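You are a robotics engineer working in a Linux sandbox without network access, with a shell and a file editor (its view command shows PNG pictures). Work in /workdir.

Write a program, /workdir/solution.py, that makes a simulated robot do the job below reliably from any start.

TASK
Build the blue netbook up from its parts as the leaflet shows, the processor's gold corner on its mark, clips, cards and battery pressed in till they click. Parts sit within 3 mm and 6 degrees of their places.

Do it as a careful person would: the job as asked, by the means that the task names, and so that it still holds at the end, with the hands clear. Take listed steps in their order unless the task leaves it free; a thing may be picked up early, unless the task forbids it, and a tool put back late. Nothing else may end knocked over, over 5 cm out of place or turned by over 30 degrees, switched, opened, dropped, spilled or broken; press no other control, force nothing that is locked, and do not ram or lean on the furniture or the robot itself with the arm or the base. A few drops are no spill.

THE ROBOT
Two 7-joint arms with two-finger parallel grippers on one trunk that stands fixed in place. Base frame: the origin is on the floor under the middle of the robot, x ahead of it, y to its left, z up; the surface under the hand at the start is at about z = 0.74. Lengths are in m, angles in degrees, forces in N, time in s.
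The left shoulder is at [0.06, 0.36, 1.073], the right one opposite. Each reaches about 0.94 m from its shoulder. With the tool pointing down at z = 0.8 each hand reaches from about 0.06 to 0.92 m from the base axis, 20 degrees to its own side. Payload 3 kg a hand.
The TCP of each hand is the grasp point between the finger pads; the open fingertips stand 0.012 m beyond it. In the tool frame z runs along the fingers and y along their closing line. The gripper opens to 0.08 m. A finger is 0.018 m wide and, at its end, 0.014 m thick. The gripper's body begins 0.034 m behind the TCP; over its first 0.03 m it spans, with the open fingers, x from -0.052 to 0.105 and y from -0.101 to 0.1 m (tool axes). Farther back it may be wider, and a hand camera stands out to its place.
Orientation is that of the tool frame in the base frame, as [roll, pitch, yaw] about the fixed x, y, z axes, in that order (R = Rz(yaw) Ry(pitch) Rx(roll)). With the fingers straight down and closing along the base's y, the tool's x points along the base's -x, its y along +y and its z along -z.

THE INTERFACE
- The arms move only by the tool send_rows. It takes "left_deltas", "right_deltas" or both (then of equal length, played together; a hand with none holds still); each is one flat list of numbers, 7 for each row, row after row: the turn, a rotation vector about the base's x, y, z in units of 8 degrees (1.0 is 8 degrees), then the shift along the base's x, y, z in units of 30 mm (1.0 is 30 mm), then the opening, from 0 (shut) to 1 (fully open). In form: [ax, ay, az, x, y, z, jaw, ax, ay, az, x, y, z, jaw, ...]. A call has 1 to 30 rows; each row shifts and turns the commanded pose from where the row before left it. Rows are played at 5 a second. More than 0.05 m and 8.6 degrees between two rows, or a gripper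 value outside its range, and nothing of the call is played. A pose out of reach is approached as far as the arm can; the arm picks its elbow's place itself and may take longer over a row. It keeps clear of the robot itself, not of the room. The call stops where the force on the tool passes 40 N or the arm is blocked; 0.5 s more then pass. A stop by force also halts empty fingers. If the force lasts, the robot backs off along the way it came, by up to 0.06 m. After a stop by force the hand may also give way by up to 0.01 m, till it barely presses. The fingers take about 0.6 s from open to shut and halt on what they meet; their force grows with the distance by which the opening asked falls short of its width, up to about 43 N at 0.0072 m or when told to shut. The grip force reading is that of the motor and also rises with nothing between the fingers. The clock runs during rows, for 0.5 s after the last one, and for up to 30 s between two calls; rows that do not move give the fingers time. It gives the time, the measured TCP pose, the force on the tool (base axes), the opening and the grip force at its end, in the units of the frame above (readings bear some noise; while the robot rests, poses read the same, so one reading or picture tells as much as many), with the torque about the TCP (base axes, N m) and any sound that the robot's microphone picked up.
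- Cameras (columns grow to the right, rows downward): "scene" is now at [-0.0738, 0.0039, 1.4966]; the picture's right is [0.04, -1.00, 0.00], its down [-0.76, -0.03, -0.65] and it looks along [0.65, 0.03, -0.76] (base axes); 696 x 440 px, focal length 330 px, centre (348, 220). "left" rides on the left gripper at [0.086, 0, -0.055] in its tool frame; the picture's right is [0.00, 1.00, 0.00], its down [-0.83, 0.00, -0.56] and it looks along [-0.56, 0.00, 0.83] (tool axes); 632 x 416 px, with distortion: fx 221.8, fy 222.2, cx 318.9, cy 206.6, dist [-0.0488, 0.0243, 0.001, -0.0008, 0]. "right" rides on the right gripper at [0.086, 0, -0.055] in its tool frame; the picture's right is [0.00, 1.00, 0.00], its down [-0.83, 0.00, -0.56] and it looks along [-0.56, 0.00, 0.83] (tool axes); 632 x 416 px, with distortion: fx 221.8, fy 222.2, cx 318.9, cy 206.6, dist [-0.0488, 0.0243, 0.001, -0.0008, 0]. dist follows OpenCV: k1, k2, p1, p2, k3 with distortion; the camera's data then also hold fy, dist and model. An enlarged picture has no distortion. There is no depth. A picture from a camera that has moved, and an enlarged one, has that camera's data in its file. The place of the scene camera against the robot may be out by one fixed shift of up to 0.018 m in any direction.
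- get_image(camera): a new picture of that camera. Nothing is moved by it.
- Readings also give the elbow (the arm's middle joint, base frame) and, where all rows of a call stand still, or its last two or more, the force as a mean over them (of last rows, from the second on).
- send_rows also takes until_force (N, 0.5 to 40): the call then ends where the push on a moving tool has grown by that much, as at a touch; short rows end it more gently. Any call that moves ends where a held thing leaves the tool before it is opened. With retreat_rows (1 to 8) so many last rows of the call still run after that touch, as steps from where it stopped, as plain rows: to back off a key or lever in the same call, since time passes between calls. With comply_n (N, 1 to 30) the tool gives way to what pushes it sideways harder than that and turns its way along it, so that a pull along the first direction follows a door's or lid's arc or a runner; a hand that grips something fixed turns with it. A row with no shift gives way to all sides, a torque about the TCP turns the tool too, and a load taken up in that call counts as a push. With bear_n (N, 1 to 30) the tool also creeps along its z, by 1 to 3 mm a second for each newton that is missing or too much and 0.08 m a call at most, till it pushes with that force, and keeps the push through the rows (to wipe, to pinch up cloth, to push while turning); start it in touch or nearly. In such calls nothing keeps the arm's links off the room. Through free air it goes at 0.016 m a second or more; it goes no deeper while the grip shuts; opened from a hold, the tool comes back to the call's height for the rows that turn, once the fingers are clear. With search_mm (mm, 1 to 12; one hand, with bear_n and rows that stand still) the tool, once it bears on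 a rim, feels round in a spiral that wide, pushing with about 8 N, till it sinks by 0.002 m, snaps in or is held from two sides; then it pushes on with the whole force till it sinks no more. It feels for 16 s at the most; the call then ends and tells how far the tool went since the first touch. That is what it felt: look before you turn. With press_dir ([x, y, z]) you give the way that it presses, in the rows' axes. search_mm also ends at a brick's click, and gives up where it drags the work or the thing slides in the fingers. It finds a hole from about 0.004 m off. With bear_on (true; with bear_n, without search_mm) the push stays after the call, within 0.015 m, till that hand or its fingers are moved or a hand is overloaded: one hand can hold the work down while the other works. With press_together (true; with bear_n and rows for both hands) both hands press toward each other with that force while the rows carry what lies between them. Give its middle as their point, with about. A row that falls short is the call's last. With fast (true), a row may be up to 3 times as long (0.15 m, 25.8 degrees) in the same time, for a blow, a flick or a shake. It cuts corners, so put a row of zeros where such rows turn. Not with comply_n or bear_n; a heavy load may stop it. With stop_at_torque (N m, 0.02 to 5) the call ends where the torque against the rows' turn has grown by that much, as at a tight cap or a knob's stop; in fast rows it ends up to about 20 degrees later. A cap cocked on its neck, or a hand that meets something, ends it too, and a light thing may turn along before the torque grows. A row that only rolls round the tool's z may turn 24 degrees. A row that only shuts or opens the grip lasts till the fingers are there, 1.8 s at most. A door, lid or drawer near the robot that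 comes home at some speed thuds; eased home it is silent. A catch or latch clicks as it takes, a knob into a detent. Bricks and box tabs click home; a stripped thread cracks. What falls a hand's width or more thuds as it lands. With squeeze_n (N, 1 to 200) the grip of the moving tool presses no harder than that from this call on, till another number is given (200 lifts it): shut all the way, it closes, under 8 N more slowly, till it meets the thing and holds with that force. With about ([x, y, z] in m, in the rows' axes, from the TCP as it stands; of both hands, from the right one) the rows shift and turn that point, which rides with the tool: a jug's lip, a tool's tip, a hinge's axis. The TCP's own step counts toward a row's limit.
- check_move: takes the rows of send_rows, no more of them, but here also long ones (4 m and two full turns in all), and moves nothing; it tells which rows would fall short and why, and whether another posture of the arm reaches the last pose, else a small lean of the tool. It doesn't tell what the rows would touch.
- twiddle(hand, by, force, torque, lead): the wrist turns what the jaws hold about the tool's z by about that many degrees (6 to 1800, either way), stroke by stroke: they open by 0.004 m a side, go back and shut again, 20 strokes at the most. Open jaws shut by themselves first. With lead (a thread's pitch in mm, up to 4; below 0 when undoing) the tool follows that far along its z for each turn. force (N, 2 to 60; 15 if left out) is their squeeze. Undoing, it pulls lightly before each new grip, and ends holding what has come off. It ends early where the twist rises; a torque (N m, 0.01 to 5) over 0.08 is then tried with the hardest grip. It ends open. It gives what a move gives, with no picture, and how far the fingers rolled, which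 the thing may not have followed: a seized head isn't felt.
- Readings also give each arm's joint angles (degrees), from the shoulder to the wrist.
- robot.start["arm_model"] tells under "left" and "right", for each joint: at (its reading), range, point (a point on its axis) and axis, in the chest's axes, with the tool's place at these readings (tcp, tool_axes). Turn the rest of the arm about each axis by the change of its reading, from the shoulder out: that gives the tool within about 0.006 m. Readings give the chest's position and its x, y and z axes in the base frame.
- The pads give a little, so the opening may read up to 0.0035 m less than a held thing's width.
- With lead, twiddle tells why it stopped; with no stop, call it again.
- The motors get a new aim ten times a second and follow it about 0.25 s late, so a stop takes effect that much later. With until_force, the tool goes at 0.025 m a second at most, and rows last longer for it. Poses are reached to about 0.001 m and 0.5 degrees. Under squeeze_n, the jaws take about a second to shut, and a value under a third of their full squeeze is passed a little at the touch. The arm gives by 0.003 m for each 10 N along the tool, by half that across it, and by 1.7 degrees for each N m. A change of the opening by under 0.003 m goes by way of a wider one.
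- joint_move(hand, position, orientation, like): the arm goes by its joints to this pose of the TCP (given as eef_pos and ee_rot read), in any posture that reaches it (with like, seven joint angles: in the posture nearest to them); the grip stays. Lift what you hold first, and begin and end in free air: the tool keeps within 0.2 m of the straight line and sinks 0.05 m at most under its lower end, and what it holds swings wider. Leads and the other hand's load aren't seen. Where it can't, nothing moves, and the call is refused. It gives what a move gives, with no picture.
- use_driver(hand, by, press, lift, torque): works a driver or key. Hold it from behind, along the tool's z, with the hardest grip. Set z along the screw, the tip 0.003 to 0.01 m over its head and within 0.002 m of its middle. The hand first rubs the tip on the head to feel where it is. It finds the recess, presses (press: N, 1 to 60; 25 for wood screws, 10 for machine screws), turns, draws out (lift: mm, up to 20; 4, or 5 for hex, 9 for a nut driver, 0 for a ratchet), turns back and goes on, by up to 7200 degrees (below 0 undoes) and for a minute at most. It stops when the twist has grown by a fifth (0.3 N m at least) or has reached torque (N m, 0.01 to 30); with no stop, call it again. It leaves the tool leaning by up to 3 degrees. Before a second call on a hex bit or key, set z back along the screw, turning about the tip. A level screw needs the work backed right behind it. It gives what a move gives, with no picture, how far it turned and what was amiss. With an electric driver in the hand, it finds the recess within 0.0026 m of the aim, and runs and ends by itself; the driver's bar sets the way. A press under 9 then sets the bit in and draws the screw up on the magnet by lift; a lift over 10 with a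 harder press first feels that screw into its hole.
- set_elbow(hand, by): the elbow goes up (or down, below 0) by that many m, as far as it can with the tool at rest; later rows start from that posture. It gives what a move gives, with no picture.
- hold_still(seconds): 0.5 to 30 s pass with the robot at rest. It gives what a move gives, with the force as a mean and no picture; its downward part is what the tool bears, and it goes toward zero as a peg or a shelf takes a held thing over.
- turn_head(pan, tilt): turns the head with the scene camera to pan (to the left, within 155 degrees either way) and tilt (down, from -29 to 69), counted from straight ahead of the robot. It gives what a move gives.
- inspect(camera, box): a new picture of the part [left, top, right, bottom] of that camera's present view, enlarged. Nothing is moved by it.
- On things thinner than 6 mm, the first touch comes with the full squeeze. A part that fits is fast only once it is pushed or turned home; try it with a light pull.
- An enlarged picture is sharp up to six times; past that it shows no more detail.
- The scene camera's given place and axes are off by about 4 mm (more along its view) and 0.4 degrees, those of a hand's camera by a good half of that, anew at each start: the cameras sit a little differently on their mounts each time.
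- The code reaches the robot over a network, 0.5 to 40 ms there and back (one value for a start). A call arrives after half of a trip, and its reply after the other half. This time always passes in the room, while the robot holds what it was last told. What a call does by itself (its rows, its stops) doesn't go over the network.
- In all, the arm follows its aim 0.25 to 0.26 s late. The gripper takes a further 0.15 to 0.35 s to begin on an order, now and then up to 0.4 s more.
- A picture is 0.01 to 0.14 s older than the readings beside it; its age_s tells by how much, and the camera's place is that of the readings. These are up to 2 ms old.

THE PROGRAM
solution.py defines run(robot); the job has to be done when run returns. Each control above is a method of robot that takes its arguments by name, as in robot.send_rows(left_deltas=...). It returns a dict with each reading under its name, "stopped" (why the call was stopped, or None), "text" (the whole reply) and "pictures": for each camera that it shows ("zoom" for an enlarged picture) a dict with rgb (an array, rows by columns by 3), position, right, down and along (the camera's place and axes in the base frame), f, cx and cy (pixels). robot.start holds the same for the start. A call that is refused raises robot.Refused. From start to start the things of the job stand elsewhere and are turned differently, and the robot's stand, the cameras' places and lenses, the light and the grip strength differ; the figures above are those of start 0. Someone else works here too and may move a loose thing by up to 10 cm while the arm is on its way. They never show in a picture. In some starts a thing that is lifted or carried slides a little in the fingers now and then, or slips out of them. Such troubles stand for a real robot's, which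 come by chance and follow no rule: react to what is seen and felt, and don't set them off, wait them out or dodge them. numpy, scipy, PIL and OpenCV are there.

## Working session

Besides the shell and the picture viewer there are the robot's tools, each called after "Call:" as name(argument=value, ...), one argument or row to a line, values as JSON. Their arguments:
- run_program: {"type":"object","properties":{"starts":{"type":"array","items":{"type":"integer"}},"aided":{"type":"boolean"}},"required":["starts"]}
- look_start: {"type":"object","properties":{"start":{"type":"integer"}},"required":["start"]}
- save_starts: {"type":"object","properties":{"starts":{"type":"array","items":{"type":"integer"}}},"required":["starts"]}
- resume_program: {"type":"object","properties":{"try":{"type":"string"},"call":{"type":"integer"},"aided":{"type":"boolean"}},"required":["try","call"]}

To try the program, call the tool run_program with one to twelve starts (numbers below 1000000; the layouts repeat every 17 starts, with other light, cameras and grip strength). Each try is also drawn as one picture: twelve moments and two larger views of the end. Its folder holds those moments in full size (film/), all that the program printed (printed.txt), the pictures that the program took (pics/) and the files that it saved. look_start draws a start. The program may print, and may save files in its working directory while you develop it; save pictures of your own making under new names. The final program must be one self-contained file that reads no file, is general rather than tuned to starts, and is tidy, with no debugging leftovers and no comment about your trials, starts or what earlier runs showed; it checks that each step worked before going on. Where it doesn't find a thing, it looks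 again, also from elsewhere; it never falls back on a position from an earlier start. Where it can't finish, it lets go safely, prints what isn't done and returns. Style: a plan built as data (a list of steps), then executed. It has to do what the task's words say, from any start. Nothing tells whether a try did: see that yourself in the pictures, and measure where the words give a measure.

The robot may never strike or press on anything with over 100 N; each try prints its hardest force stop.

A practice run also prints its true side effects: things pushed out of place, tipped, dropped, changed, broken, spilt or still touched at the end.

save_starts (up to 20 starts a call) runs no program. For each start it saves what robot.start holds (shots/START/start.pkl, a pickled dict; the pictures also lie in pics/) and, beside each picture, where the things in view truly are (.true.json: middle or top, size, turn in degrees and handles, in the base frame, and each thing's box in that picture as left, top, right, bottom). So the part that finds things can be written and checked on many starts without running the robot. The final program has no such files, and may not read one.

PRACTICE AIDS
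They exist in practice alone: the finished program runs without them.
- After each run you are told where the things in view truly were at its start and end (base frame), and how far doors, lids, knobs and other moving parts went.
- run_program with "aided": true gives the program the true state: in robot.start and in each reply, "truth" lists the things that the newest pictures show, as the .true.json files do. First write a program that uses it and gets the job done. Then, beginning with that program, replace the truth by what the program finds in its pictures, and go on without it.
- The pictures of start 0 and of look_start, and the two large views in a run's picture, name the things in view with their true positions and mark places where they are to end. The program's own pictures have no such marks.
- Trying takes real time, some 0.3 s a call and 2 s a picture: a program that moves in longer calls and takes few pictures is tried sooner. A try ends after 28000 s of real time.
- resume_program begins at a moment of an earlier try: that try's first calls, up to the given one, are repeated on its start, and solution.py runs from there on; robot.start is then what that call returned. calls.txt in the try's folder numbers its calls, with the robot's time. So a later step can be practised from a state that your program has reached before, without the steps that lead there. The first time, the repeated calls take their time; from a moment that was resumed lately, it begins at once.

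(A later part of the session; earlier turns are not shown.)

```bash
cd /workdir && cat src/g_build.py src/z_debug.py
```

```text
# ---------------------------------------------------------------- building

TRIES = 14
FEELERS = ((0, 0.25), (0, 2), (1.3, 0.25), (-1.3, 0.25), (0, 0.25))


def nearest_seat(thing, seat):
    """The seat, in that turn of it which the part fits and is closest to."""
    yaw, turns = yaw_of(inv(seat) @ thing.pose), KINDS[thing.name].turns
    return seat @ at(yaw=yaw if turns == ROUND else round(yaw * turns / 360) * 360 / turns)


class Builder(Planner):
    """Takes the parts and puts them in."""

    def clicked(self, mark):
        """Whether a latch has taken since that many sounds had been heard, and has not let go again."""
        return self.sounds[mark:][-1:] == ['snap']

    def take(self, thing, hold, views):
        """Grip a part and lift it."""
        arm, width, others = hold.arm, hold.grip[4], self.bodies(thing)
        arm.opening = width + 8
        self.travel(arm, raised(thing.pose @ hold.hand, 30))
        close = arm.picture(thing.near(arm.pose[:3, 3], 8))
        thing.pose = fit(thing.shape, thing.pose, [*views, close], doubt(thing.name, 1, 1, 1, 1), others)[0]
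        note(' three', six(thing.pose) - [0, 0, TABLE, 0, 0, 0])
        for level in (TABLE, TABLE + 11):
            if np.abs(thing.corners()[::2, 2] - level).max() < 1.8:
                thing.pose = at(*thing.pose[:2, 3], level - thing.shape.low[2], yaw_of(thing.pose))
        before = thing.pose
        thing.pose, share = fit(thing.shape, thing.pose, [close], doubt(thing.name, 0.8, FIXED, FIXED, 0.5), others)
        note(' close', share, six(inv(before) @ thing.pose)[[0, 1, 5]], thing.pose[2, 3] - TABLE)
        if share < 0.35:
            raise Setback(f'the {thing.name} has moved')
        grasp = thing.pose @ hold.hand
        arm.move(raised(grasp, hold.lift + 9), 10)
        arm.settle(raised(grasp, hold.lift + 9))
        for _ in range(2):
            touched = arm.pose[2, 3] > grasp[2, 3] + 0.7 and arm.lower(arm.pose[2, 3] - grasp[2, 3])
            if touched:
                break
        if arm.pose[2, 3] < grasp[2, 3] + hold.lift + 3.5:
            arm.jaws(0, squeeze_n=20)
        note(' grip', touched, arm.width - width, six(inv(grasp) @ arm.pose), arm.force)
        if not -3.5 < arm.width - width < 1.5:
            thing.failed.update([hold.grip, (hold.grip, arm)])
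            arm.release(max(arm.width + 4, width + 8))
            raise Setback(f"the {thing.name} wasn't gripped")
        miss = inv(arm.pose) @ grasp
        arm.held = twist([miss[0, 3], 0, miss[2, 3], 0, turn_of(miss[:3, :3])[1], 0]) @ inv(hold.hand)
        arm.load, arm.girth, hold.lift = thing, arm.width, max(0, -miss[2, 3])
        arm.lift(15)

    def aim(self, arm, base, gripped, slide):
        """Measure where the base is, and how the part sits in the fingers. slide: how far it may have slid across."""
        thing = arm.load
        views = [arm.picture(self.chassis.corners()), arm.picture(thing.near(arm.pose[:3, 3], 10))]
        pose = arm.pose @ gripped
        for spread in ((slide, 0.3, 2, 0.4, 4, 0.6), (slide / 2, 0.2, 0.7, 0.3, 1.5, 0.4)):
            spread = np.multiply(spread, doubt(thing.name, 1, 1, 1, 1))
            pose, share = fit(thing.shape, pose, views, spread, self.bodies(thing), levelled(arm.pose))
        note('  in hand', share, six(inv(levelled(arm.pose)) @ pose @ inv(gripped) @ inv(arm.pose) @ levelled(arm.pose)))
        if share > 0.4:
            thing.pose, arm.held = pose, inv(arm.pose) @ pose
        return self.follow(base, views)

    def put(self, move, step, base):
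        """Lower the held part into its seat, feeling about if it lands on the rim, and let go."""
        arm, thing, gripped = move.pick.arm, move.pick.arm.load, move.pick.arm.held
        place, drop = at(*step.seat) @ move.place.hand @ inv(move.pick.hand), max(0, move.place.lift - move.pick.lift)
        hover = max(step.rim, drop) + 4

        def goal(height):
            return raised(base.pose @ place @ inv(arm.held), height)

        self.travel(arm, goal(25))
        if not self.aim(arm, base, gripped, 0.25):
            self.find_chassis()
            if not np.isfinite(self.judge(thing, goal(0))(arm, goal(drop), 0)[0]):
                raise Setback('the seat is out of reach now')
            self.travel(arm, goal(25))
            self.aim(arm, base, gripped, 0.25)
        for offset, slide in FEELERS:
            arm.move(goal(hover), 5)
            if not self.aim(arm, base, gripped, slide):
                raise Setback('the chassis has moved')
            arm.settle(goal(hover) @ at(offset))
            height = hover
            for force in (3, 5, 5):
                arm.lower(height - drop + (2.5 if drop < 1 else 0), force)
                before, height = height, arm.pose[2, 3] - goal(0)[2, 3]
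                note('  lower', drop, six(inv(goal(0)) @ arm.pose), arm.force, self.sounds[-1:], len(self.sounds))
                if height < drop + 1 or height > before - 0.5:
                    break
            if height < max(step.rim - 1.5, drop + 1.3):
                arm.release()
                thing.pose = base.pose @ place
                return
        thing.failed[move.pick.grip] += 1
        arm.release()

    def set_down(self, arm, spot):
        self.travel(arm, raised(spot @ inv(arm.held), 14))
        arm.lower(18)
        arm.release()

    def push(self, thing, hold, goal, press):
        """Put the shut fingertips on a part, slide it to a goal, and press it down there if asked.

        Returns how high its top stands over where it would be at the goal.
        """
        arm, mark = hold.arm, len(self.sounds)
        arm.opening = 0
        self.travel(arm, raised(thing.pose @ hold.hand, 7))
        arm.settle(raised(thing.pose @ hold.hand, 7))
        arm.lower(12)
        note(' touch', six(inv(goal @ hold.hand) @ arm.pose), arm.force, self.sounds[-1:], len(self.sounds))
        shift = at(*goal[:2, 3], 0, yaw_of(goal)) @ inv(at(*thing.pose[:2, 3], 0, yaw_of(thing.pose)))
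        if not self.clicked(mark) and norm(apply(shift, thing.middle) - thing.middle) > 1.2:
            arm.send([arm.pose] * 5 + arm.line(arm.pose, shift @ arm.pose, 1 if press else 3),
                     bear_n=4, press_dir=[0, 0, -1])
            thing.pose = shift @ thing.pose
            note(' slid', six(inv(goal @ hold.hand) @ arm.pose), arm.force, self.sounds[-1:], len(self.sounds))
        for _ in range(press):
            if not self.clicked(mark):
                arm.lower(3, 5)
                note(' press', six(inv(goal @ hold.hand) @ arm.pose), arm.force, self.sounds[-1:], len(self.sounds))
        height = (arm.pose - goal @ hold.hand)[2, 3] + max(0, arm.force[2]) * 0.3
        arm.lift(30, 10)
        return height

    def transfer(self, thing, move, spot, views):
        note(' relay', thing.name, move.pick.arm.side, move.cost, move.pick.grip, tilt_of(move.pick.hand), six(spot))
        self.take(thing, move.pick, views)
        self.set_down(move.pick.arm, spot @ move.place.hand @ inv(move.pick.hand))
        thing.failed.clear()

    def free(self, thing):
        """Slide a part that can't be gripped to where it can, or take away what hinders that."""
        thing.failed.clear()
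        slide = self.drag(thing)
        if slide:
            note(' drag', slide[0].arm.side, tilt_of(slide[0].hand), (slide[1] - thing.pose)[:3, 3])
            return self.push(thing, *slide, 0)
        other = self.hindrance(thing)
        if other:
            views, picks = self.examine(other, self.chassis), self.picks(other, other.pose)
            _, move, spot = self.relay(other, picks, picks, np.array([400, other.middle[1] / 2]))
            if move:
                return self.transfer(other, move, spot, views)
        self.survey()
        raise Setback(f"the {thing.name} can't be got at")

    def carry(self, thing, step, base, views):
        """Bring a part to its seat, or else to where that can be done from."""
        picks = {key: hold for key, hold in self.picks(thing, thing.pose).items() if thing.failed[hold.grip] < 2}
        places = self.places(thing, base.pose @ at(*step.seat))
        if not places:
            raise Setback(f"the seat of the {thing.name} can't be reached")
        move, first = best_move(picks, places), None
        if picks and (not move or move.cost > min(hold.cost for hold in places.values()) + 6):
            cost, first, spot = self.relay(thing, picks, places, (thing.middle + self.chassis.middle) / 2)
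        if first and (not move or cost + 2 < move.cost):
            self.transfer(thing, first, spot, views)
        elif move:
            note(' move', move.pick.arm.side, move.cost, move.pick.grip, tilt_of(move.pick.hand), move.pick.lift, move.place.lift)
            self.take(thing, move.pick, views)
            self.put(move, step, base)
        else:
            self.free(thing)

    def unload(self):
        """Lay what the hand still holds on bare table."""
        arm, thing = self.active, self.active.load
        if thing:
            turns = KINDS[thing.name].turns
            for spot, k in product(islice(self.spots(thing, thing.middle), 60), range(turns)):
                spot = spot @ at(yaw=360 * k / turns)
                if sum(self.judge(thing, spot)(arm, spot @ inv(arm.held), arm.width + 4)) < 7:
                    return self.set_down(arm, spot)
            arm.lower(arm.pose[2, 3] - TABLE)
            arm.release()

    def advance(self, step, pushes, mark):
        """Look at the step's part and do what it needs next. Returns whether it is in."""
        self.unload()
        if not any(thing.name == step.part and not thing.built_in for thing in self.things):
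            self.survey(self.chassis and step.part)
        base = next(thing for thing in self.things if thing.name == step.base)
        loose = [thing for thing in self.things if thing.name == step.part and not thing.built_in]
        if not loose:
            raise Setback(f'no {step.part} is seen')
        thing = min(loose, key=lambda thing: norm(thing.pose[:3, 3] - apply(base.pose, step.seat)))
        views, top = self.examine(thing, base), at(*KINDS[step.part].top)
        seat = nearest_seat(thing, base.pose @ at(*step.seat))
        miss = inv(seat @ top) @ thing.pose @ top
        aside, over, askew = norm(miss[:2, 3]), miss[2, 3], norm(turn_of(miss[:3, :3]))
        done = self.clicked(mark) and aside < 3 if step.click else aside < 1.5 and over < 1 and askew < 3
        if aside < 20:
            note(' seat', step.part, six(miss), done)
        if not done:
            hold = aside < 6 and askew < 15 and pushes[thing] < 2 and self.touch(thing, seat)
            if hold:
                pushes[thing] += 1
                height = self.push(thing, hold, seat, 2 if step.click else 1)
                done = not step.click and aside < 2 and askew < 5 and height < 1.3
            else:
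                pushes[thing] = 0
                self.carry(thing, step, base, views)
        if done:
            thing.pose, thing.built_in = nearest_seat(thing, base.pose @ at(*step.seat)), True
        return done

    def attempt(self, action, *arguments):
        """Do something that may meet a setback, and say so if it does."""
        try:
            return action(*arguments)
        except (Setback, self.active.robot.Refused) as setback:
            print(f'Setback: {setback}.')
            note('SETBACK', setback)
            return None

    def perform(self, step):
        """Go on with a step till it is done. Returns whether it is."""
        pushes, mark = Counter(), len(self.sounds)
        note('STEP', step.part, step.seat)
        return any(self.attempt(self.advance, step, pushes, mark) for _ in range(TRIES))

    def press(self, thing):
        self.examine(thing, self.chassis)
        hold = self.touch(thing, thing.pose)
        if hold:
            self.push(thing, hold, thing.pose, 2)

    def secure(self):
        """If a latch has let go since its step, press the parts that click once more. Returns whether all hold."""
        names = {step.part for step in PLAN if step.click}
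        parts = [thing for thing in self.things if thing.built_in and thing.name in names]

        def holding():
            return self.sounds.count('snap') - self.sounds.count('pop') >= len(parts)

        for thing in reversed(parts):
            if not holding():
                self.attempt(self.press, thing)
        return holding()


def run(robot):
    builder = Builder(robot)
    undone = [f'the {step.part} is not in' for step in dropwhile(builder.perform, PLAN)]
    builder.attempt(builder.unload)
    if not builder.secure():
        undone.append('a part has come out of its latch')
    for arm in builder.arms:
        builder.attempt(builder.park, arm)
    print(f'Not done: {", ".join(undone)}.' if undone else 'All the parts are in.')


# ---------------------------------------------------------------- DEV ONLY
import pickle, time, traceback, sys
np.set_printoptions(suppress=True, precision=2, linewidth=250)
LOG, NOTES, FITS = [], [], []
def six(T): return np.r_[T[:3, 3], turn_of(T[:3, :3])]
def note(*a):
    NOTES.append('%4d %4.0f ' % (len(LOG), next((l['reply']['time_s'] for l in LOG[::-1] if 'time_s' in l['reply']), 0)) + ' '.join('%.2f' % x if isinstance(x, float) else str(x) for x in a))
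class Spy:
    def __init__(s, robot): s._r = robot; s.start = robot.start; s.Refused = robot.Refused
    def __getattr__(s, name):
        def call(**k):
            r = getattr(s._r, name)(**k)
            LOG.append(dict(name=name, args=k, reply={a: b for a, b in r.items() if a != 'pictures'}))
            return r
        return call
_view_init, _fit, _run = View.__init__, fit, run
def _vi(self, picture, given, mount, gain, robot):
    _view_init(self, picture, given, mount, gain, robot); self.call = len(LOG); self.gain = gain
View.__init__ = _vi
def fit(shape, pose, views, spread, others=(), pivot=None):
    r = _fit(shape, pose, views, spread, others, pivot); nm = {id(v): k for k, v in SHAPES.items()}
    FITS.append(dict(call=len(LOG), note=len(NOTES), by=sys._getframe(1).f_code.co_name, name=nm.get(id(shape), 'chassis'), start=pose, pose=r[0], share=r[1], spread=spread, pivot=pivot, others=[(nm.get(id(s)), p) for s, p in others],
                     views=[dict(call=v.call, pose=v.pose, given=v.given, gain=v.gain, robot=[p for _, p in v.robot]) for v in views]))
    return r
def run(robot):
    t0 = time.time()
    try: _run(Spy(robot))
    except Exception: NOTES.append(traceback.format_exc()); print(traceback.format_exc()[-600:])
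    finally:
        open('notes.txt', 'w').write('\n'.join(NOTES) + '\n'); pickle.dump(dict(log=LOG, fits=FITS), open('log.pkl', 'wb'))
        print('real %.0f cpu %.0f calls %d' % (time.time() - t0, time.process_time(), len(LOG)))
_advance, T0 = Builder.advance, time.time()
def _adv(self, *a):
    if time.time() - T0 > 5400: raise RuntimeError('dev time limit')
    return _advance(self, *a)
Builder.advance = _adv
```

```bash
cd /workdir && cat src/b_vision.py src/c_arm.py src/d_plan.py
```

```text
# ---------------------------------------------------------------- seeing

class View:
    """An undistorted picture with its camera.

    robot: the robot's own bodies that may show in it. backdrop: the bodies on which a part that is sought may lie.
    """

    def __init__(self, picture, given, mount, gain, robot):
        self.given, self.pose, self.robot, self.backdrop = given, given @ mount, robot, ()
        self.focal, self.centre = picture['f'], np.array([picture['cx'], picture['cy']]) - 0.5
        self.rgb = (picture['rgb'] * gain).astype(np.float32)

    def project(self, points, pose=None):
        local = apply(inv(self.pose if pose is None else pose), points)
        return self.centre + self.focal * local[..., :2] / np.maximum(local[..., 2:], 1)

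    def rays(self, pixels):
        return np.c_[(pixels - self.centre) / self.focal, np.ones(len(pixels))] @ self.pose[:3, :3].T

    def holds(self, pixels, margin=0):
        return ((pixels >= margin) & (pixels <= np.array(self.rgb.shape[1::-1]) - 1 - margin)).all(-1)

    def pixel_size(self, point):
        return apply(inv(self.pose), point)[2] / self.focal

    def sample(self, pixels, blur=0.0):
        image = cv2.GaussianBlur(self.rgb, (0, 0), blur) if blur > 0.3 else self.rgb
        return cv2.remap(image, pixels.astype(np.float32), None, cv2.INTER_LINEAR, borderMode=cv2.BORDER_REPLICATE)


class Edges:
    """The edges of a posed shape that a view should show, and the colour step expected at each."""

    def __init__(self, shape, pose, view, others):
        bodies, eye = [(shape, pose), *others, *view.robot], view.pose[:3, 3]
        world = apply(pose, shape.points)
        keep = np.flatnonzero(view.holds(view.project(world), 4))
        rays = world[keep] - eye
        keep = keep[(1 - cast(bodies, eye, rays)[0]) * norm(rays, axis=1) < 0.4]
        pixels = view.project(world[keep])
        along = view.project(apply(pose, shape.points[keep] + 0.1 * shape.tangents[keep])) - pixels
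        normals = along[:, ::-1] * [1, -1] / (norm(along, axis=1, keepdims=True) + 1e-9)
        before, after = (cast(bodies, eye, view.rays(pixels + s * 1.2 * normals), view.backdrop)[1] for s in (-1, 1))
        clear = norm(after - before, axis=1) > 45
        self.view, self.points, self.normals = view, shape.points[keep][clear], normals[clear]
        self.before, self.after = before[clear], after[clear]
        step = self.after - self.before
        light = step.mean(1, keepdims=True)
        # Shadows change the lightness, so it counts for less where the hue changes too.
        telling = step - light * np.interp(norm(step - light, axis=1, keepdims=True), (15, 45), (0, 0.75))
        self.steps = telling / norm(telling, axis=1, keepdims=True)
        self.contrast = (step * self.steps).sum(1)
        self.found = self.weights = None

    def across(self, pose, camera=None):
        """Each edge point's place in the picture, measured across its edge."""
        return (self.view.project(apply(pose, self.points), camera) * self.normals).sum(1)

    def profiles(self, pose, reach):
        """The strength of the expected colour step, and its merit, every half pixel across each edge."""
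        offsets = np.arange(-2 * reach - 8, 2 * reach + 9) / 2
        pixels = self.view.project(apply(pose, self.points))
        strips = self.view.sample(pixels[:, None] + offsets[:, None] * self.normals[:, None], 0.6)
        rise = gaussian_filter1d(np.einsum('nkc,nc->nk', strips, self.steps), 1.5, axis=1, order=1)
        strength = (9 * rise / self.contrast[:, None])[:, 8:-8]
        unlike = ((strips[:, 4:-12] - self.before[:, None]) ** 2 + (strips[:, 12:-4] - self.after[:, None]) ** 2)
        return strength, np.clip(strength, 0, 0.6) * (0.15 + 0.85 / (1 + unlike.sum(-1) / 70 ** 2))

    def measure(self, pose, reach):
        """Find each edge in the picture, up to reach pixels from where the pose puts it."""
        strength, merit = self.profiles(pose, reach)
        offsets = np.arange(1 - 2 * reach, 2 * reach) / 2
        left, middle, right = strength[:, :-2], strength[:, 1:-1], strength[:, 2:]
        merit = merit[:, 1:-1] * (middle > left) * (middle >= right) * np.exp(-(offsets / reach) ** 2)
        best = np.arange(len(merit)), merit.argmax(1)
        shift = (right - left)[best] / np.maximum(4 * (2 * middle - left - right)[best], 1e-6)
        self.found = self.across(pose) + offsets[best[1]] + np.clip(shift, -0.5, 0.5)
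        self.weights = np.clip((middle[best] - 0.1) / 0.3, 0, 1) * (merit[best] > 0)

    def misses(self, pose, camera=None):
        return self.across(pose, camera) - self.found


def search(edges, posed):
    """The change of pose, in units of its spread, under which most edges fall on their colour steps."""
    rates = np.vstack([np.array([e.across(posed(d)) - e.across(posed(-d)) for d in np.eye(6) / 2]).T for e in edges])
    reach = int(np.clip(3 * norm(rates, axis=1).max(), 3, 80))
    merit = np.vstack([e.profiles(posed(np.zeros(6)), reach)[1] for e in edges])
    some = slice(None, None, len(rates) // 300 + 1)
    random, best = np.random.default_rng(0), np.zeros((1, 6))
    for width in (1.2, 0.6, 0.3, 0.15, 0.07):
        table = gaussian_filter1d(merit[some], max(1, reach * width / 16), axis=1)
        trials = np.repeat(best, 3000 // len(best), 0) + width * random.standard_normal((3000, 6))
        columns = np.clip(np.rint(2 * (rates[some] @ trials.T + reach)), 0, 4 * reach).astype(int)
        score = np.take_along_axis(table, columns, 1).mean(0) * (1 - 0.004 * (trials ** 2).sum(1))
        best = trials[np.argsort(-score)[:30]]
    return best[0]


def fit(shape, pose, views, spread, others=(), pivot=None):
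    """Fit a shape's edges to pictures. spread: how far it may be shifted along and turned about a pivot's axes.

    Returns the pose and the share of the visible edges that the pictures bear out.
    """
    pivot = pose @ at(*shape.middle) if pivot is None else pivot
    pixel, local = min(view.pixel_size(pivot[:3, 3]) for view in views), inv(pivot) @ pose

    def posed(change):
        return pivot @ twist(change * spread) @ local

    def residuals(change):
        misses = np.concatenate([e.misses(posed(change)) for e in edges])
        robust = np.sign(misses) * np.sqrt(weights * np.log1p((misses / 0.7) ** 2))
        return np.r_[robust * np.sqrt(15 / (weights.sum() + 15)) / (0.4 + 0.1 / pixel), change]

    change = np.zeros(6)
    for reach in (None, 4, 3, 2):
        if reach in (None, 4):
            edges = [Edges(shape, posed(change), view, others) for view in views]
            edges = [e for e in edges if len(e.points) > 8]
        if not edges:
            return pose, 0.0
        if reach is None:
            change = search(edges, posed)
            continue
        for e in edges:
            e.measure(posed(change), reach)
        weights = np.concatenate([e.weights for e in edges])
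        change = least_squares(residuals, change, method='lm', max_nfev=60).x
    agreeing = weights * (np.abs(np.concatenate([e.misses(posed(change)) for e in edges])) < 1 + 0.25 / pixel)
    return posed(change), agreeing.sum() / max(len(agreeing), 30)


def tones(rgb):
    """Lightness and two colour differences."""
    mix = np.float32([[0.33, 0.34, 0.33], [0.9, -0.9, 0], [0.45, 0.45, -0.9]])
    return rgb.astype(np.float32) @ mix.T


def top_view(views, plane, scale):
    """What the pictures show on a level grid of points, and what their backdrop would show there."""
    seen, behind = (np.tile(np.float32(GROUND), plane.shape[:2] + (1,)) for _ in range(2))
    pixels = [view.project(plane) for view in views]
    margins = np.array([np.minimum(p, np.array(view.rgb.shape[1::-1]) - 1 - p).min(-1) for view, p in zip(views, pixels)])
    for view, p, margin in zip(views, pixels, margins):
        best, eye = (margin > 0) & (margin == margins.max(0)), view.pose[:3, 3]
        if best.any():
            seen[best] = view.sample(p, 0.4 * scale / view.pixel_size(plane[best].mean(0)))[best]
            behind[best] = cast(view.backdrop, eye, plane[best] - eye)[1]
    return tones(seen - GROUND), cv2.GaussianBlur(tones(np.nan_to_num(behind - GROUND)), (0, 0), 0.7)


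def candidates(shape, views, rest, centre, half, scale, yaws, count):
    """The poses, lying flat at height rest, where the shape's top best explains what the backdrop doesn't."""
    size = int(shape.radius / scale) + 4
    xs, ys = (np.arange(-h - size * scale, h + size * scale, scale) + c for c, h in zip(centre, half))
    plane = level_grid(xs, ys, rest + shape.high[2] * 0.7)
    seen, behind = top_view(views, plane, scale)
    news = seen - behind
    correlate = partial(cv2.matchTemplate, method=cv2.TM_CCORR)

    fine = (np.arange(3 * (2 * size + 1)) - 3 * size - 1) * scale / 3
    depth, colour = shape.cast(ZENITH, level_grid(fine, fine, 0).reshape(-1, 3) + shape.middle - ZENITH)
    drawn = np.c_[tones(np.nan_to_num(colour - GROUND)), np.isfinite(depth)]
    drawn = np.float32(drawn).reshape(len(fine), len(fine), 4)
    mixed, square = np.dstack([news, -(behind * news).sum(-1)]), np.dstack([-2 * behind, (behind ** 2).sum(-1)])
    energy, best, best_yaw = (news ** 2).sum(-1), -1.0, 0.0
    for yaw in yaws:
        spin = cv2.getRotationMatrix2D((3 * size + 1,) * 2, -yaw, 1)
        small = cv2.resize(cv2.warpAffine(drawn, spin, drawn.shape[:2]), (2 * size + 1,) * 2,
                           interpolation=cv2.INTER_AREA)
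        mask = np.maximum(small[..., 3], 0.6 * cv2.dilate(small[..., 3], np.ones((5, 5))))
        pattern = cv2.GaussianBlur(small, (0, 0), 0.5)
        weighted = pattern * mask[..., None]
        light, own_light, own = correlate(news[..., 0], mask), weighted[..., 0].sum(), (weighted * pattern)[..., :3].sum()
        if behind.any():
            own_light = own_light - correlate(behind[..., 0], weighted[..., 3])
            own = own + correlate(square, weighted * pattern[..., 3:])
        discount = 0.91 / mask.sum()
        shared = correlate(mixed, weighted) - discount * light * own_light
        score = 2 * shared / (correlate(energy, mask) + own - discount * (light ** 2 + own_light ** 2))
        best, best_yaw = np.maximum(score, best), np.where(score > best, yaw, best_yaw)
    found = []
    for _ in range(count):
        row, column = np.unravel_index(best.argmax(), best.shape)
        pose = at(xs[column + size], ys[row + size], rest, best_yaw[row, column]) @ at(*-shape.middle[:2])
        found.append((pose, best[row, column]))
        cv2.circle(best, (int(column), int(row)), int(min(shape.high[:2] - shape.low[:2]) * 0.8 / scale), -1, -1)
    return found


def calibrate(views, chassis):
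    """How a hand camera truly sits on its mount, from several pictures of the chassis.

    Returns the mount's correction, the chassis' pose and the typical miss in pixels.
    """
    shape, p = SHAPES['chassis'], np.zeros(9)

    def misses(p):
        pose = chassis @ at(p[6], p[7], 0, p[8])
        return np.concatenate([e.weights * e.misses(pose, e.view.given @ twist(p)) for e in edges])

    for spread in ((5, 5, 3, 0.2, 0.2, 1), (1.5, 1.5, 1, 0.1, 0.1, 0.4)):
        edges = []
        for view in views:
            pose, share = fit(shape, chassis @ at(p[6], p[7], 0, p[8]), [view], spread)
            if share > 0.5:
                edges.append(Edges(shape, pose, view, ()))
                edges[-1].measure(pose, 2)
                edges[-1].weights *= np.abs(edges[-1].misses(pose)) < 1
        if len(edges) < 3:
            return np.eye(4), chassis, np.inf
        p = least_squares(lambda p: np.r_[misses(p) * 0.1, p[:3] / 3, p[3:6] / 0.2], p, method='lm').x
        for view in views:
            view.pose = view.given @ twist(p)
    return twist(p), chassis @ at(p[6], p[7], 0, p[8]), np.sqrt(np.mean(misses(p) ** 2))


def relief(first, second, origin, normal):
    """The points that stand out from a plane, from two pictures taken side by side along it."""
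    eye, base = first.pose[:3, 3], second.pose[:3, 3] - first.pose[:3, 3]
    across = np.cross(normal, base) / norm(base)
    frame, scale = rigid(origin, np.c_[np.cross(across, normal), across, normal]), 1.5
    steps = np.arange(-650, 650, scale)
    plane = apply(frame, level_grid(steps, steps, 0))
    pixels = [view.project(plane) for view in (first, second)]
    grey = [np.uint8(np.clip(view.sample(p).mean(-1) * 0.8, 0, 255)) for view, p in zip((first, second), pixels)]
    matcher = cv2.StereoSGBM_create(-8, 80, 7, 300, 2500, 1, 31, 15, 200, 1)
    shift = matcher.compute(*grey) / 16
    columns, rows = np.meshgrid(*[np.arange(len(steps), dtype=np.float32)] * 2)
    a = np.float32(grey[0])
    b = cv2.remap(np.float32(grey[1]), columns - np.float32(shift), rows, cv2.INTER_LINEAR)
    a, b = (cv2.Sobel(cv2.GaussianBlur(image, (0, 0), 1), -1, 1, 0) / 8 for image in (a, b))
    aa, bb, ab = (cv2.blur(product, (7, 7)) for product in (a * a, b * b, a * b))
    sure = (shift > -8) & (np.abs(a) > 2.5) & (2 * ab > 0.9 * (aa + bb))
    sure &= first.holds(pixels[0], 8) & (pixels[0][..., 1] < 255) & second.holds(pixels[1], 8)
    rise = shift[sure] * scale / (norm(base) + shift[sure] * scale)
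    return plane[sure] + (eye - plane[sure]) * rise[:, None]


def clutter(views):
    """The places on the table that none of the pictures shows bare."""
    grid = level_grid(range(300, 1000, 6), range(-560, 560, 6), TABLE)
    bare = np.zeros(grid.shape[:2], bool)
    for view in views:
        pixels = view.project(grid)
        tone = tones(view.sample(pixels, 2) - GROUND)
        bare |= view.holds(pixels) & (np.abs(tone[..., 0] + 10) < 35) & (norm(tone[..., 1:], axis=-1) < 11)
    return grid[~bare]


# ---------------------------------------------------------------- the arms

FINGERTIPS = rigid([0, 0, 12.3], np.diag([-1.0, 1, -1]))
HAND_BODY = ((-36, 36, 107, 42), (0, 60, 50, 42), (-111, 0, 20, 48), (-95, 95, 95, 105))


class Setback(Exception):
    """Something went otherwise than planned."""


def finger_boxes(opening):
    return (-9.7, 9.7, opening / 2 + 14.5, 0), (-12, 12, opening / 2 + 28, 24)


def intrusion(hand, boxes, points):
    """How far the points, or the table, stand up into a hand's boxes (x from, x to, half y, underside)."""
    x, y, z = apply(inv(hand), points).T
    lowest = apply(hand, [(a, b, low) for *ends, half, low in boxes for a in ends for b in (-half, half)])[:, 2].min()
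    return max(TABLE - lowest, *(z[(x > x0) & (x < x1) & (np.abs(y) < half)].max(initial=-np.inf) - low
                                 for x0, x1, half, low in boxes))


class Arm:
    """One arm. Its pose is that of the fingertips: z up along the fingers, y along their closing line.

    sounds: the list, shared by both arms, of the latches heard to take (snap) and to let go (pop).
    load: the part in the fingers. held: its pose in the hand. girth: the opening at which it was gripped.
    """

    def __init__(self, robot, side, sounds):
        self.robot, self.side, self.sounds, self.sign = robot, side, sounds, 1 if side == 'left' else -1
        self.shoulder = np.array([60, 360 * self.sign, 1073])
        self.load, self.held, self.girth = None, None, 0
        self.read(robot.start)
        self.lens = robot.start['pictures'][side]
        u, _, v = np.linalg.svd(np.stack([self.lens[axis] for axis in ('right', 'down', 'along')], 1))
        self.camera = inv(self.pose) @ rigid(np.array(self.lens['position']) * 1000, u @ v)
        self.mount, self.gain, self.opening, self.parked = np.eye(4), np.ones(3), 0, False

    def read(self, reply):
        rotation = Rotation.from_euler('xyz', reply[self.side + '_ee_rot'], degrees=True).as_matrix()
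        self.pose = rigid(np.array(reply[self.side + '_eef_pos']) * 1000, rotation) @ FINGERTIPS
        self.width = reply[self.side + '_width'] * 1000
        self.force = np.array(reply[self.side + '_contact_force'])
        self.elbow = np.array(reply[self.side + '_elbow']) * 1000
        self.sounds += re.findall('snap|pop', str(reply.get('heard')))
        self.steady = False
        if self.load:
            self.load.pose = self.pose @ self.held
            if self.width < self.girth - 4:
                fallen, self.load = self.load, None
                fallen.pose, fallen.astray = at(*fallen.pose[:2, 3], TABLE, yaw_of(fallen.pose)), True
                raise Setback(f'the {fallen.name} slipped out of the fingers')

    def azimuth(self, point):
        return np.degrees(np.arctan2(point[1] - self.shoulder[1], point[0] - self.shoulder[0]))

    def roll(self, pose):
        """How far the wrist's last joint is from the middle of its range."""
        return wrap(yaw_of(pose) - self.azimuth(pose[:3, 3]) + 45 * self.sign)

    def strain(self, pose):
        """0 for a pose that is easily reached, more near the arm's limits, infinite beyond them."""
        reach = (self.shoulder - pose[:3, 3]) @ pose[:3, :3] - [0, 0, 219]
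        stretch, roll = np.hypot(norm(reach[:2]) - 88, reach[2]), abs(self.roll(pose))
        if stretch > 710 or roll > 152:
            return np.inf
        return max(0, stretch - 670) / 20 + max(0, roll - 130) / 20

    def line(self, start, goal, step=45):
        """Poses from start to goal, a row apart, that turn the way the wrist can."""
        yaws = [self.roll(p) + self.azimuth(p[:3, 3]) - 45 * self.sign for p in (start, goal)]
        a, b = (np.r_[p[:3, 3], turn_of(p[:3, :3] @ turn([0, 0, -yaw])), yaw] for p, yaw in zip((start, goal), yaws))
        count = int(np.ceil(max(norm((b - a)[:3]) / step, norm((b - a)[3:]) / 7.5, 1) - 1e-6))
        return [rigid(p[:3], turn(p[3:6]) @ turn([0, 0, p[6]])) for p in np.linspace(a, b, count + 1)[1:]]

    def send(self, path, **options):
        """Play a path from where the hand stands. Returns whether it was stopped on the way."""
        tools = [pose @ inv(FINGERTIPS) for pose in (self.pose, *path)]
        rows = [[*turn_of(b[:3, :3] @ a[:3, :3].T) / 8, *(b - a)[:3, 3] / 30, min(self.opening / 80, 1)]
                for a, b in zip(tools, tools[1:])]
        for first in range(0, len(rows), 30):
            deltas = np.round(rows[first:first + 30], 6).ravel().tolist()
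            reply = self.robot.send_rows(**{self.side + '_deltas': deltas}, **options)
            self.read(reply)
            if reply['stopped']:
                return True
        return False

    def move(self, goal, step=45, **options):
        return self.send(self.line(self.pose, goal, step), **options)

    def misses(self, goal):
        miss = inv(goal) @ self.pose
        return norm(miss[:3, 3]) > 8 or norm(turn_of(miss[:3, :3])) > 3

    def square(self):
        """Bring the elbow back over the arm if it has swung out, since the joints' ranges run out there."""
        if abs((self.elbow - self.shoulder) @ turn([0, 0, self.azimuth(self.pose[:3, 3])])[:, 1]) > 110:
            self.read(self.robot.set_elbow(hand=self.side, by=0.2))

    def swing(self, goal):
        """Go through free air by the joints, and end with the elbow over the arm."""
        tool = goal @ inv(FINGERTIPS)
        like = [-self.sign * self.azimuth(goal[:3, 3]), 0, 0, 140, 0, 50, self.sign * self.roll(goal) - 45]
        self.read(self.robot.joint_move(
            hand=self.side, position=(tool[:3, 3] / 1000).tolist(), like=[float(angle) for angle in like],
            orientation=Rotation.from_matrix(tool[:3, :3]).as_euler('xyz', degrees=True).tolist()))

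    def lift(self, height, step=5):
        self.move(raised(self.pose, height), step)

    def lower(self, depth, force=3):
        """Go slowly straight down, till a touch at the farthest. Returns whether there was one."""
        return self.move(raised(self.pose, -max(1, round(depth))), 1, until_force=force)

    def settle(self, goal):
        """Correct the pose, in the whole millimetres and half degrees that the arm takes."""
        for _ in range(3):
            shift, spin = (goal - self.pose)[:3, 3], turn_of(goal[:3, :3] @ self.pose[:3, :3].T)
            shift, spin = np.rint(shift) * (np.abs(shift) > 0.55), np.rint(2 * spin) / 2 * (np.abs(spin) > 0.3)
            if not (shift[:2].any() or spin.any()):
                break
            self.move(rigid(self.pose[:3, 3] + shift, turn(spin) @ self.pose[:3, :3]), 5)
        if norm((goal - self.pose)[:3, 3]) > 2.5:
            raise Setback("the hand doesn't get there")

    def jaws(self, opening, **options):
        self.opening = opening
        self.send([self.pose], **options)

    def release(self, opening=None):
        """Open just enough to leave what is held, and draw back."""
        self.load = None
        self.jaws(opening or self.width + 3.6)
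        self.send(self.line(self.pose, raised(self.pose, 9), 3) + [raised(self.pose, 20), raised(self.pose, 35)])

    def picture(self, points=None, box=(0, 0, 632, 416)):
        """A view from the hand's camera, enlarged so that it just holds the points, or else to a box."""
        if not self.steady:
            self.read(self.robot.hold_still(seconds=0.5))
            self.steady = True
        if points is not None:
            size = np.array(self.lens['rgb'].shape[1::-1])
            local = apply(inv(self.pose @ self.camera @ self.mount), points)
            pixels = self.lens['f'] * local[:, :2] / np.maximum(local[:, 2:], 10) + [self.lens['cx'], self.lens['cy']]
            low, high = np.clip(pixels.min(0) - 8, 0, size), np.clip(pixels.max(0) + 8, 0, size)
            half = size / 2 * max(0.2, ((high - low) / size).max())
            middle = np.clip((low + high) / 2, half, size - half)
            box = np.r_[middle - half, middle + half]
        zoom = self.robot.inspect(camera=self.side, box=[int(v) for v in np.rint(box)])['pictures']['zoom']
        fingers = [(FINGER, self.pose @ at(yaw=yaw) @ at(y=self.width / 2)) for yaw in (0, 180)]
        return View(zoom, self.pose @ self.camera, self.mount, self.gain, [(PALM, self.pose), *fingers])

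    def stance(self, eye, yaw, pitch=0):
        """The hand's pose that puts its camera at eye."""
        return rigid(eye, turn([0, 0, yaw]) @ turn([0, pitch, 0])) @ at(*-self.camera[:3, 3])

    def facing(self, point, distance, yaw, slant, pitch=0):
        """The hand's pose from which the camera sees a point at that slant from the vertical."""
        yaw += self.azimuth(point)
        return self.stance(point + turn([0, 0, yaw]) @ turn([0, -slant, 0]) @ [0, 0, distance], yaw, pitch)


# ---------------------------------------------------------------- the job

@dataclass(frozen=True)
class Kind:
    """What is known of a sort of part.

    grips: where the fingertips go (x, y, z), the yaw of their closing line from the part's y, and the width there.
    top: where to press on it. rest: how high it is laid out.
    twins: in how many turns it looks much the same. turns: in how many it fits.
    """
    grips: tuple = ()
    top: tuple = ()
    rest: float = 0
    twins: int = 2
    turns: int = 1


ROUND = 24
KINDS = {
    'chassis': Kind(),
    'main board': Kind(((0, 0, 7.4, 90, 55.6), (0, 0, -1, 0, 56)), (0, 0, 5.4), rest=11),
    'processor': Kind(((0, 0, 1.2, 0, 30), (0, 0, 1.2, 90, 30)), (0, 0, 3.4), rest=11, twins=4),
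    'fan': Kind(((0, 2, 4, 90, 52), (0, -4.2, 5, 90, 52), (0, 0, 4, 0, 50)), (0, 0, 10), twins=8),
    'heat sink': Kind(((0, 68, 1, 90, 9), (0, 50, 1, 90, 9), (0, 32, 1, 90, 9)), (0, 6, 4.2), rest=6, twins=1),
    'clip': Kind(((0, 0, 1, 0, 12),), (0, 0, 5.6), twins=1, turns=ROUND),
    'memory module': Kind(((0, 0, 0.3, 0, 30), (0, 0, 0.3, 90, 68)), (0, 0, 3.6), rest=11),
    'wireless card': Kind(((0, 0, 0.3, 0, 22), (0, 0, 0.3, 90, 30)), (0, 0, 3.6), rest=11),
    'storage card': Kind(((0, 0, 0.3, 0, 22), (0, 0, 0.3, 90, 42)), (0, 0, 3.6), rest=11),
    'clock cell': Kind(((0, 0, 0.8, 0, 20),), (0, 0, 3.2), rest=11, twins=1, turns=ROUND),
    'USB board': Kind(((-3.5, 0, 3.7, 90, 15.2), (-2, 0, 0.3, 0, 26)), (-2, 0, 6.9), rest=11),
    'speaker': Kind(((0, 0, 4.5, 0, 22), (0, 0, 5, 90, 30)), (0, 0, 10), twins=1, turns=2),
    'battery': Kind(((0, 0, 5, 0, 42), (-25, 0, 5, 0, 42)), (0, 0, 10.4)),
}


@dataclass(frozen=True)
class Step:
    """One part to put in. seat: its place in its base. rim: how far over that its pins or guides begin."""
    part: str
    base: str
    seat: tuple
    rim: float
    click: bool = False


PLAN = [
    Step('main board', 'chassis', (0, -10, 11.6), 6.4),
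    Step('processor', 'main board', (0, 0, 3.6), 1.8),
    Step('fan', 'chassis', (-40, 46.9, 10), 7.8),
    Step('fan', 'chassis', (40, 46.9, 10), 7.8),
    Step('heat sink', 'main board', (0, 0, 7.1), 6.1),
    Step('clip', 'main board', (-26, 0, 8.7), 4.5, click=True),
    Step('clip', 'main board', (26, 0, 8.7), 4.5, click=True),
    Step('memory module', 'main board', (-70, 6, 4), 2.6, click=True),
    Step('memory module', 'main board', (70, 6, 4), 2.6, click=True),
    Step('wireless card', 'chassis', (101, 35, 20), 2.6, click=True),
    Step('storage card', 'chassis', (101, 66, 20), 2.6, click=True),
    Step('clock cell', 'chassis', (-102, 34, 18), 2.2),
    Step('USB board', 'chassis', (-103, 64, 17), 6.2),
    Step('speaker', 'chassis', (-105, -66, 10), 7.8),
    Step('speaker', 'chassis', (105, -66, 10), 7.8),
    Step('battery', 'chassis', (0, -64, 10), 4.5, click=True),
]
```

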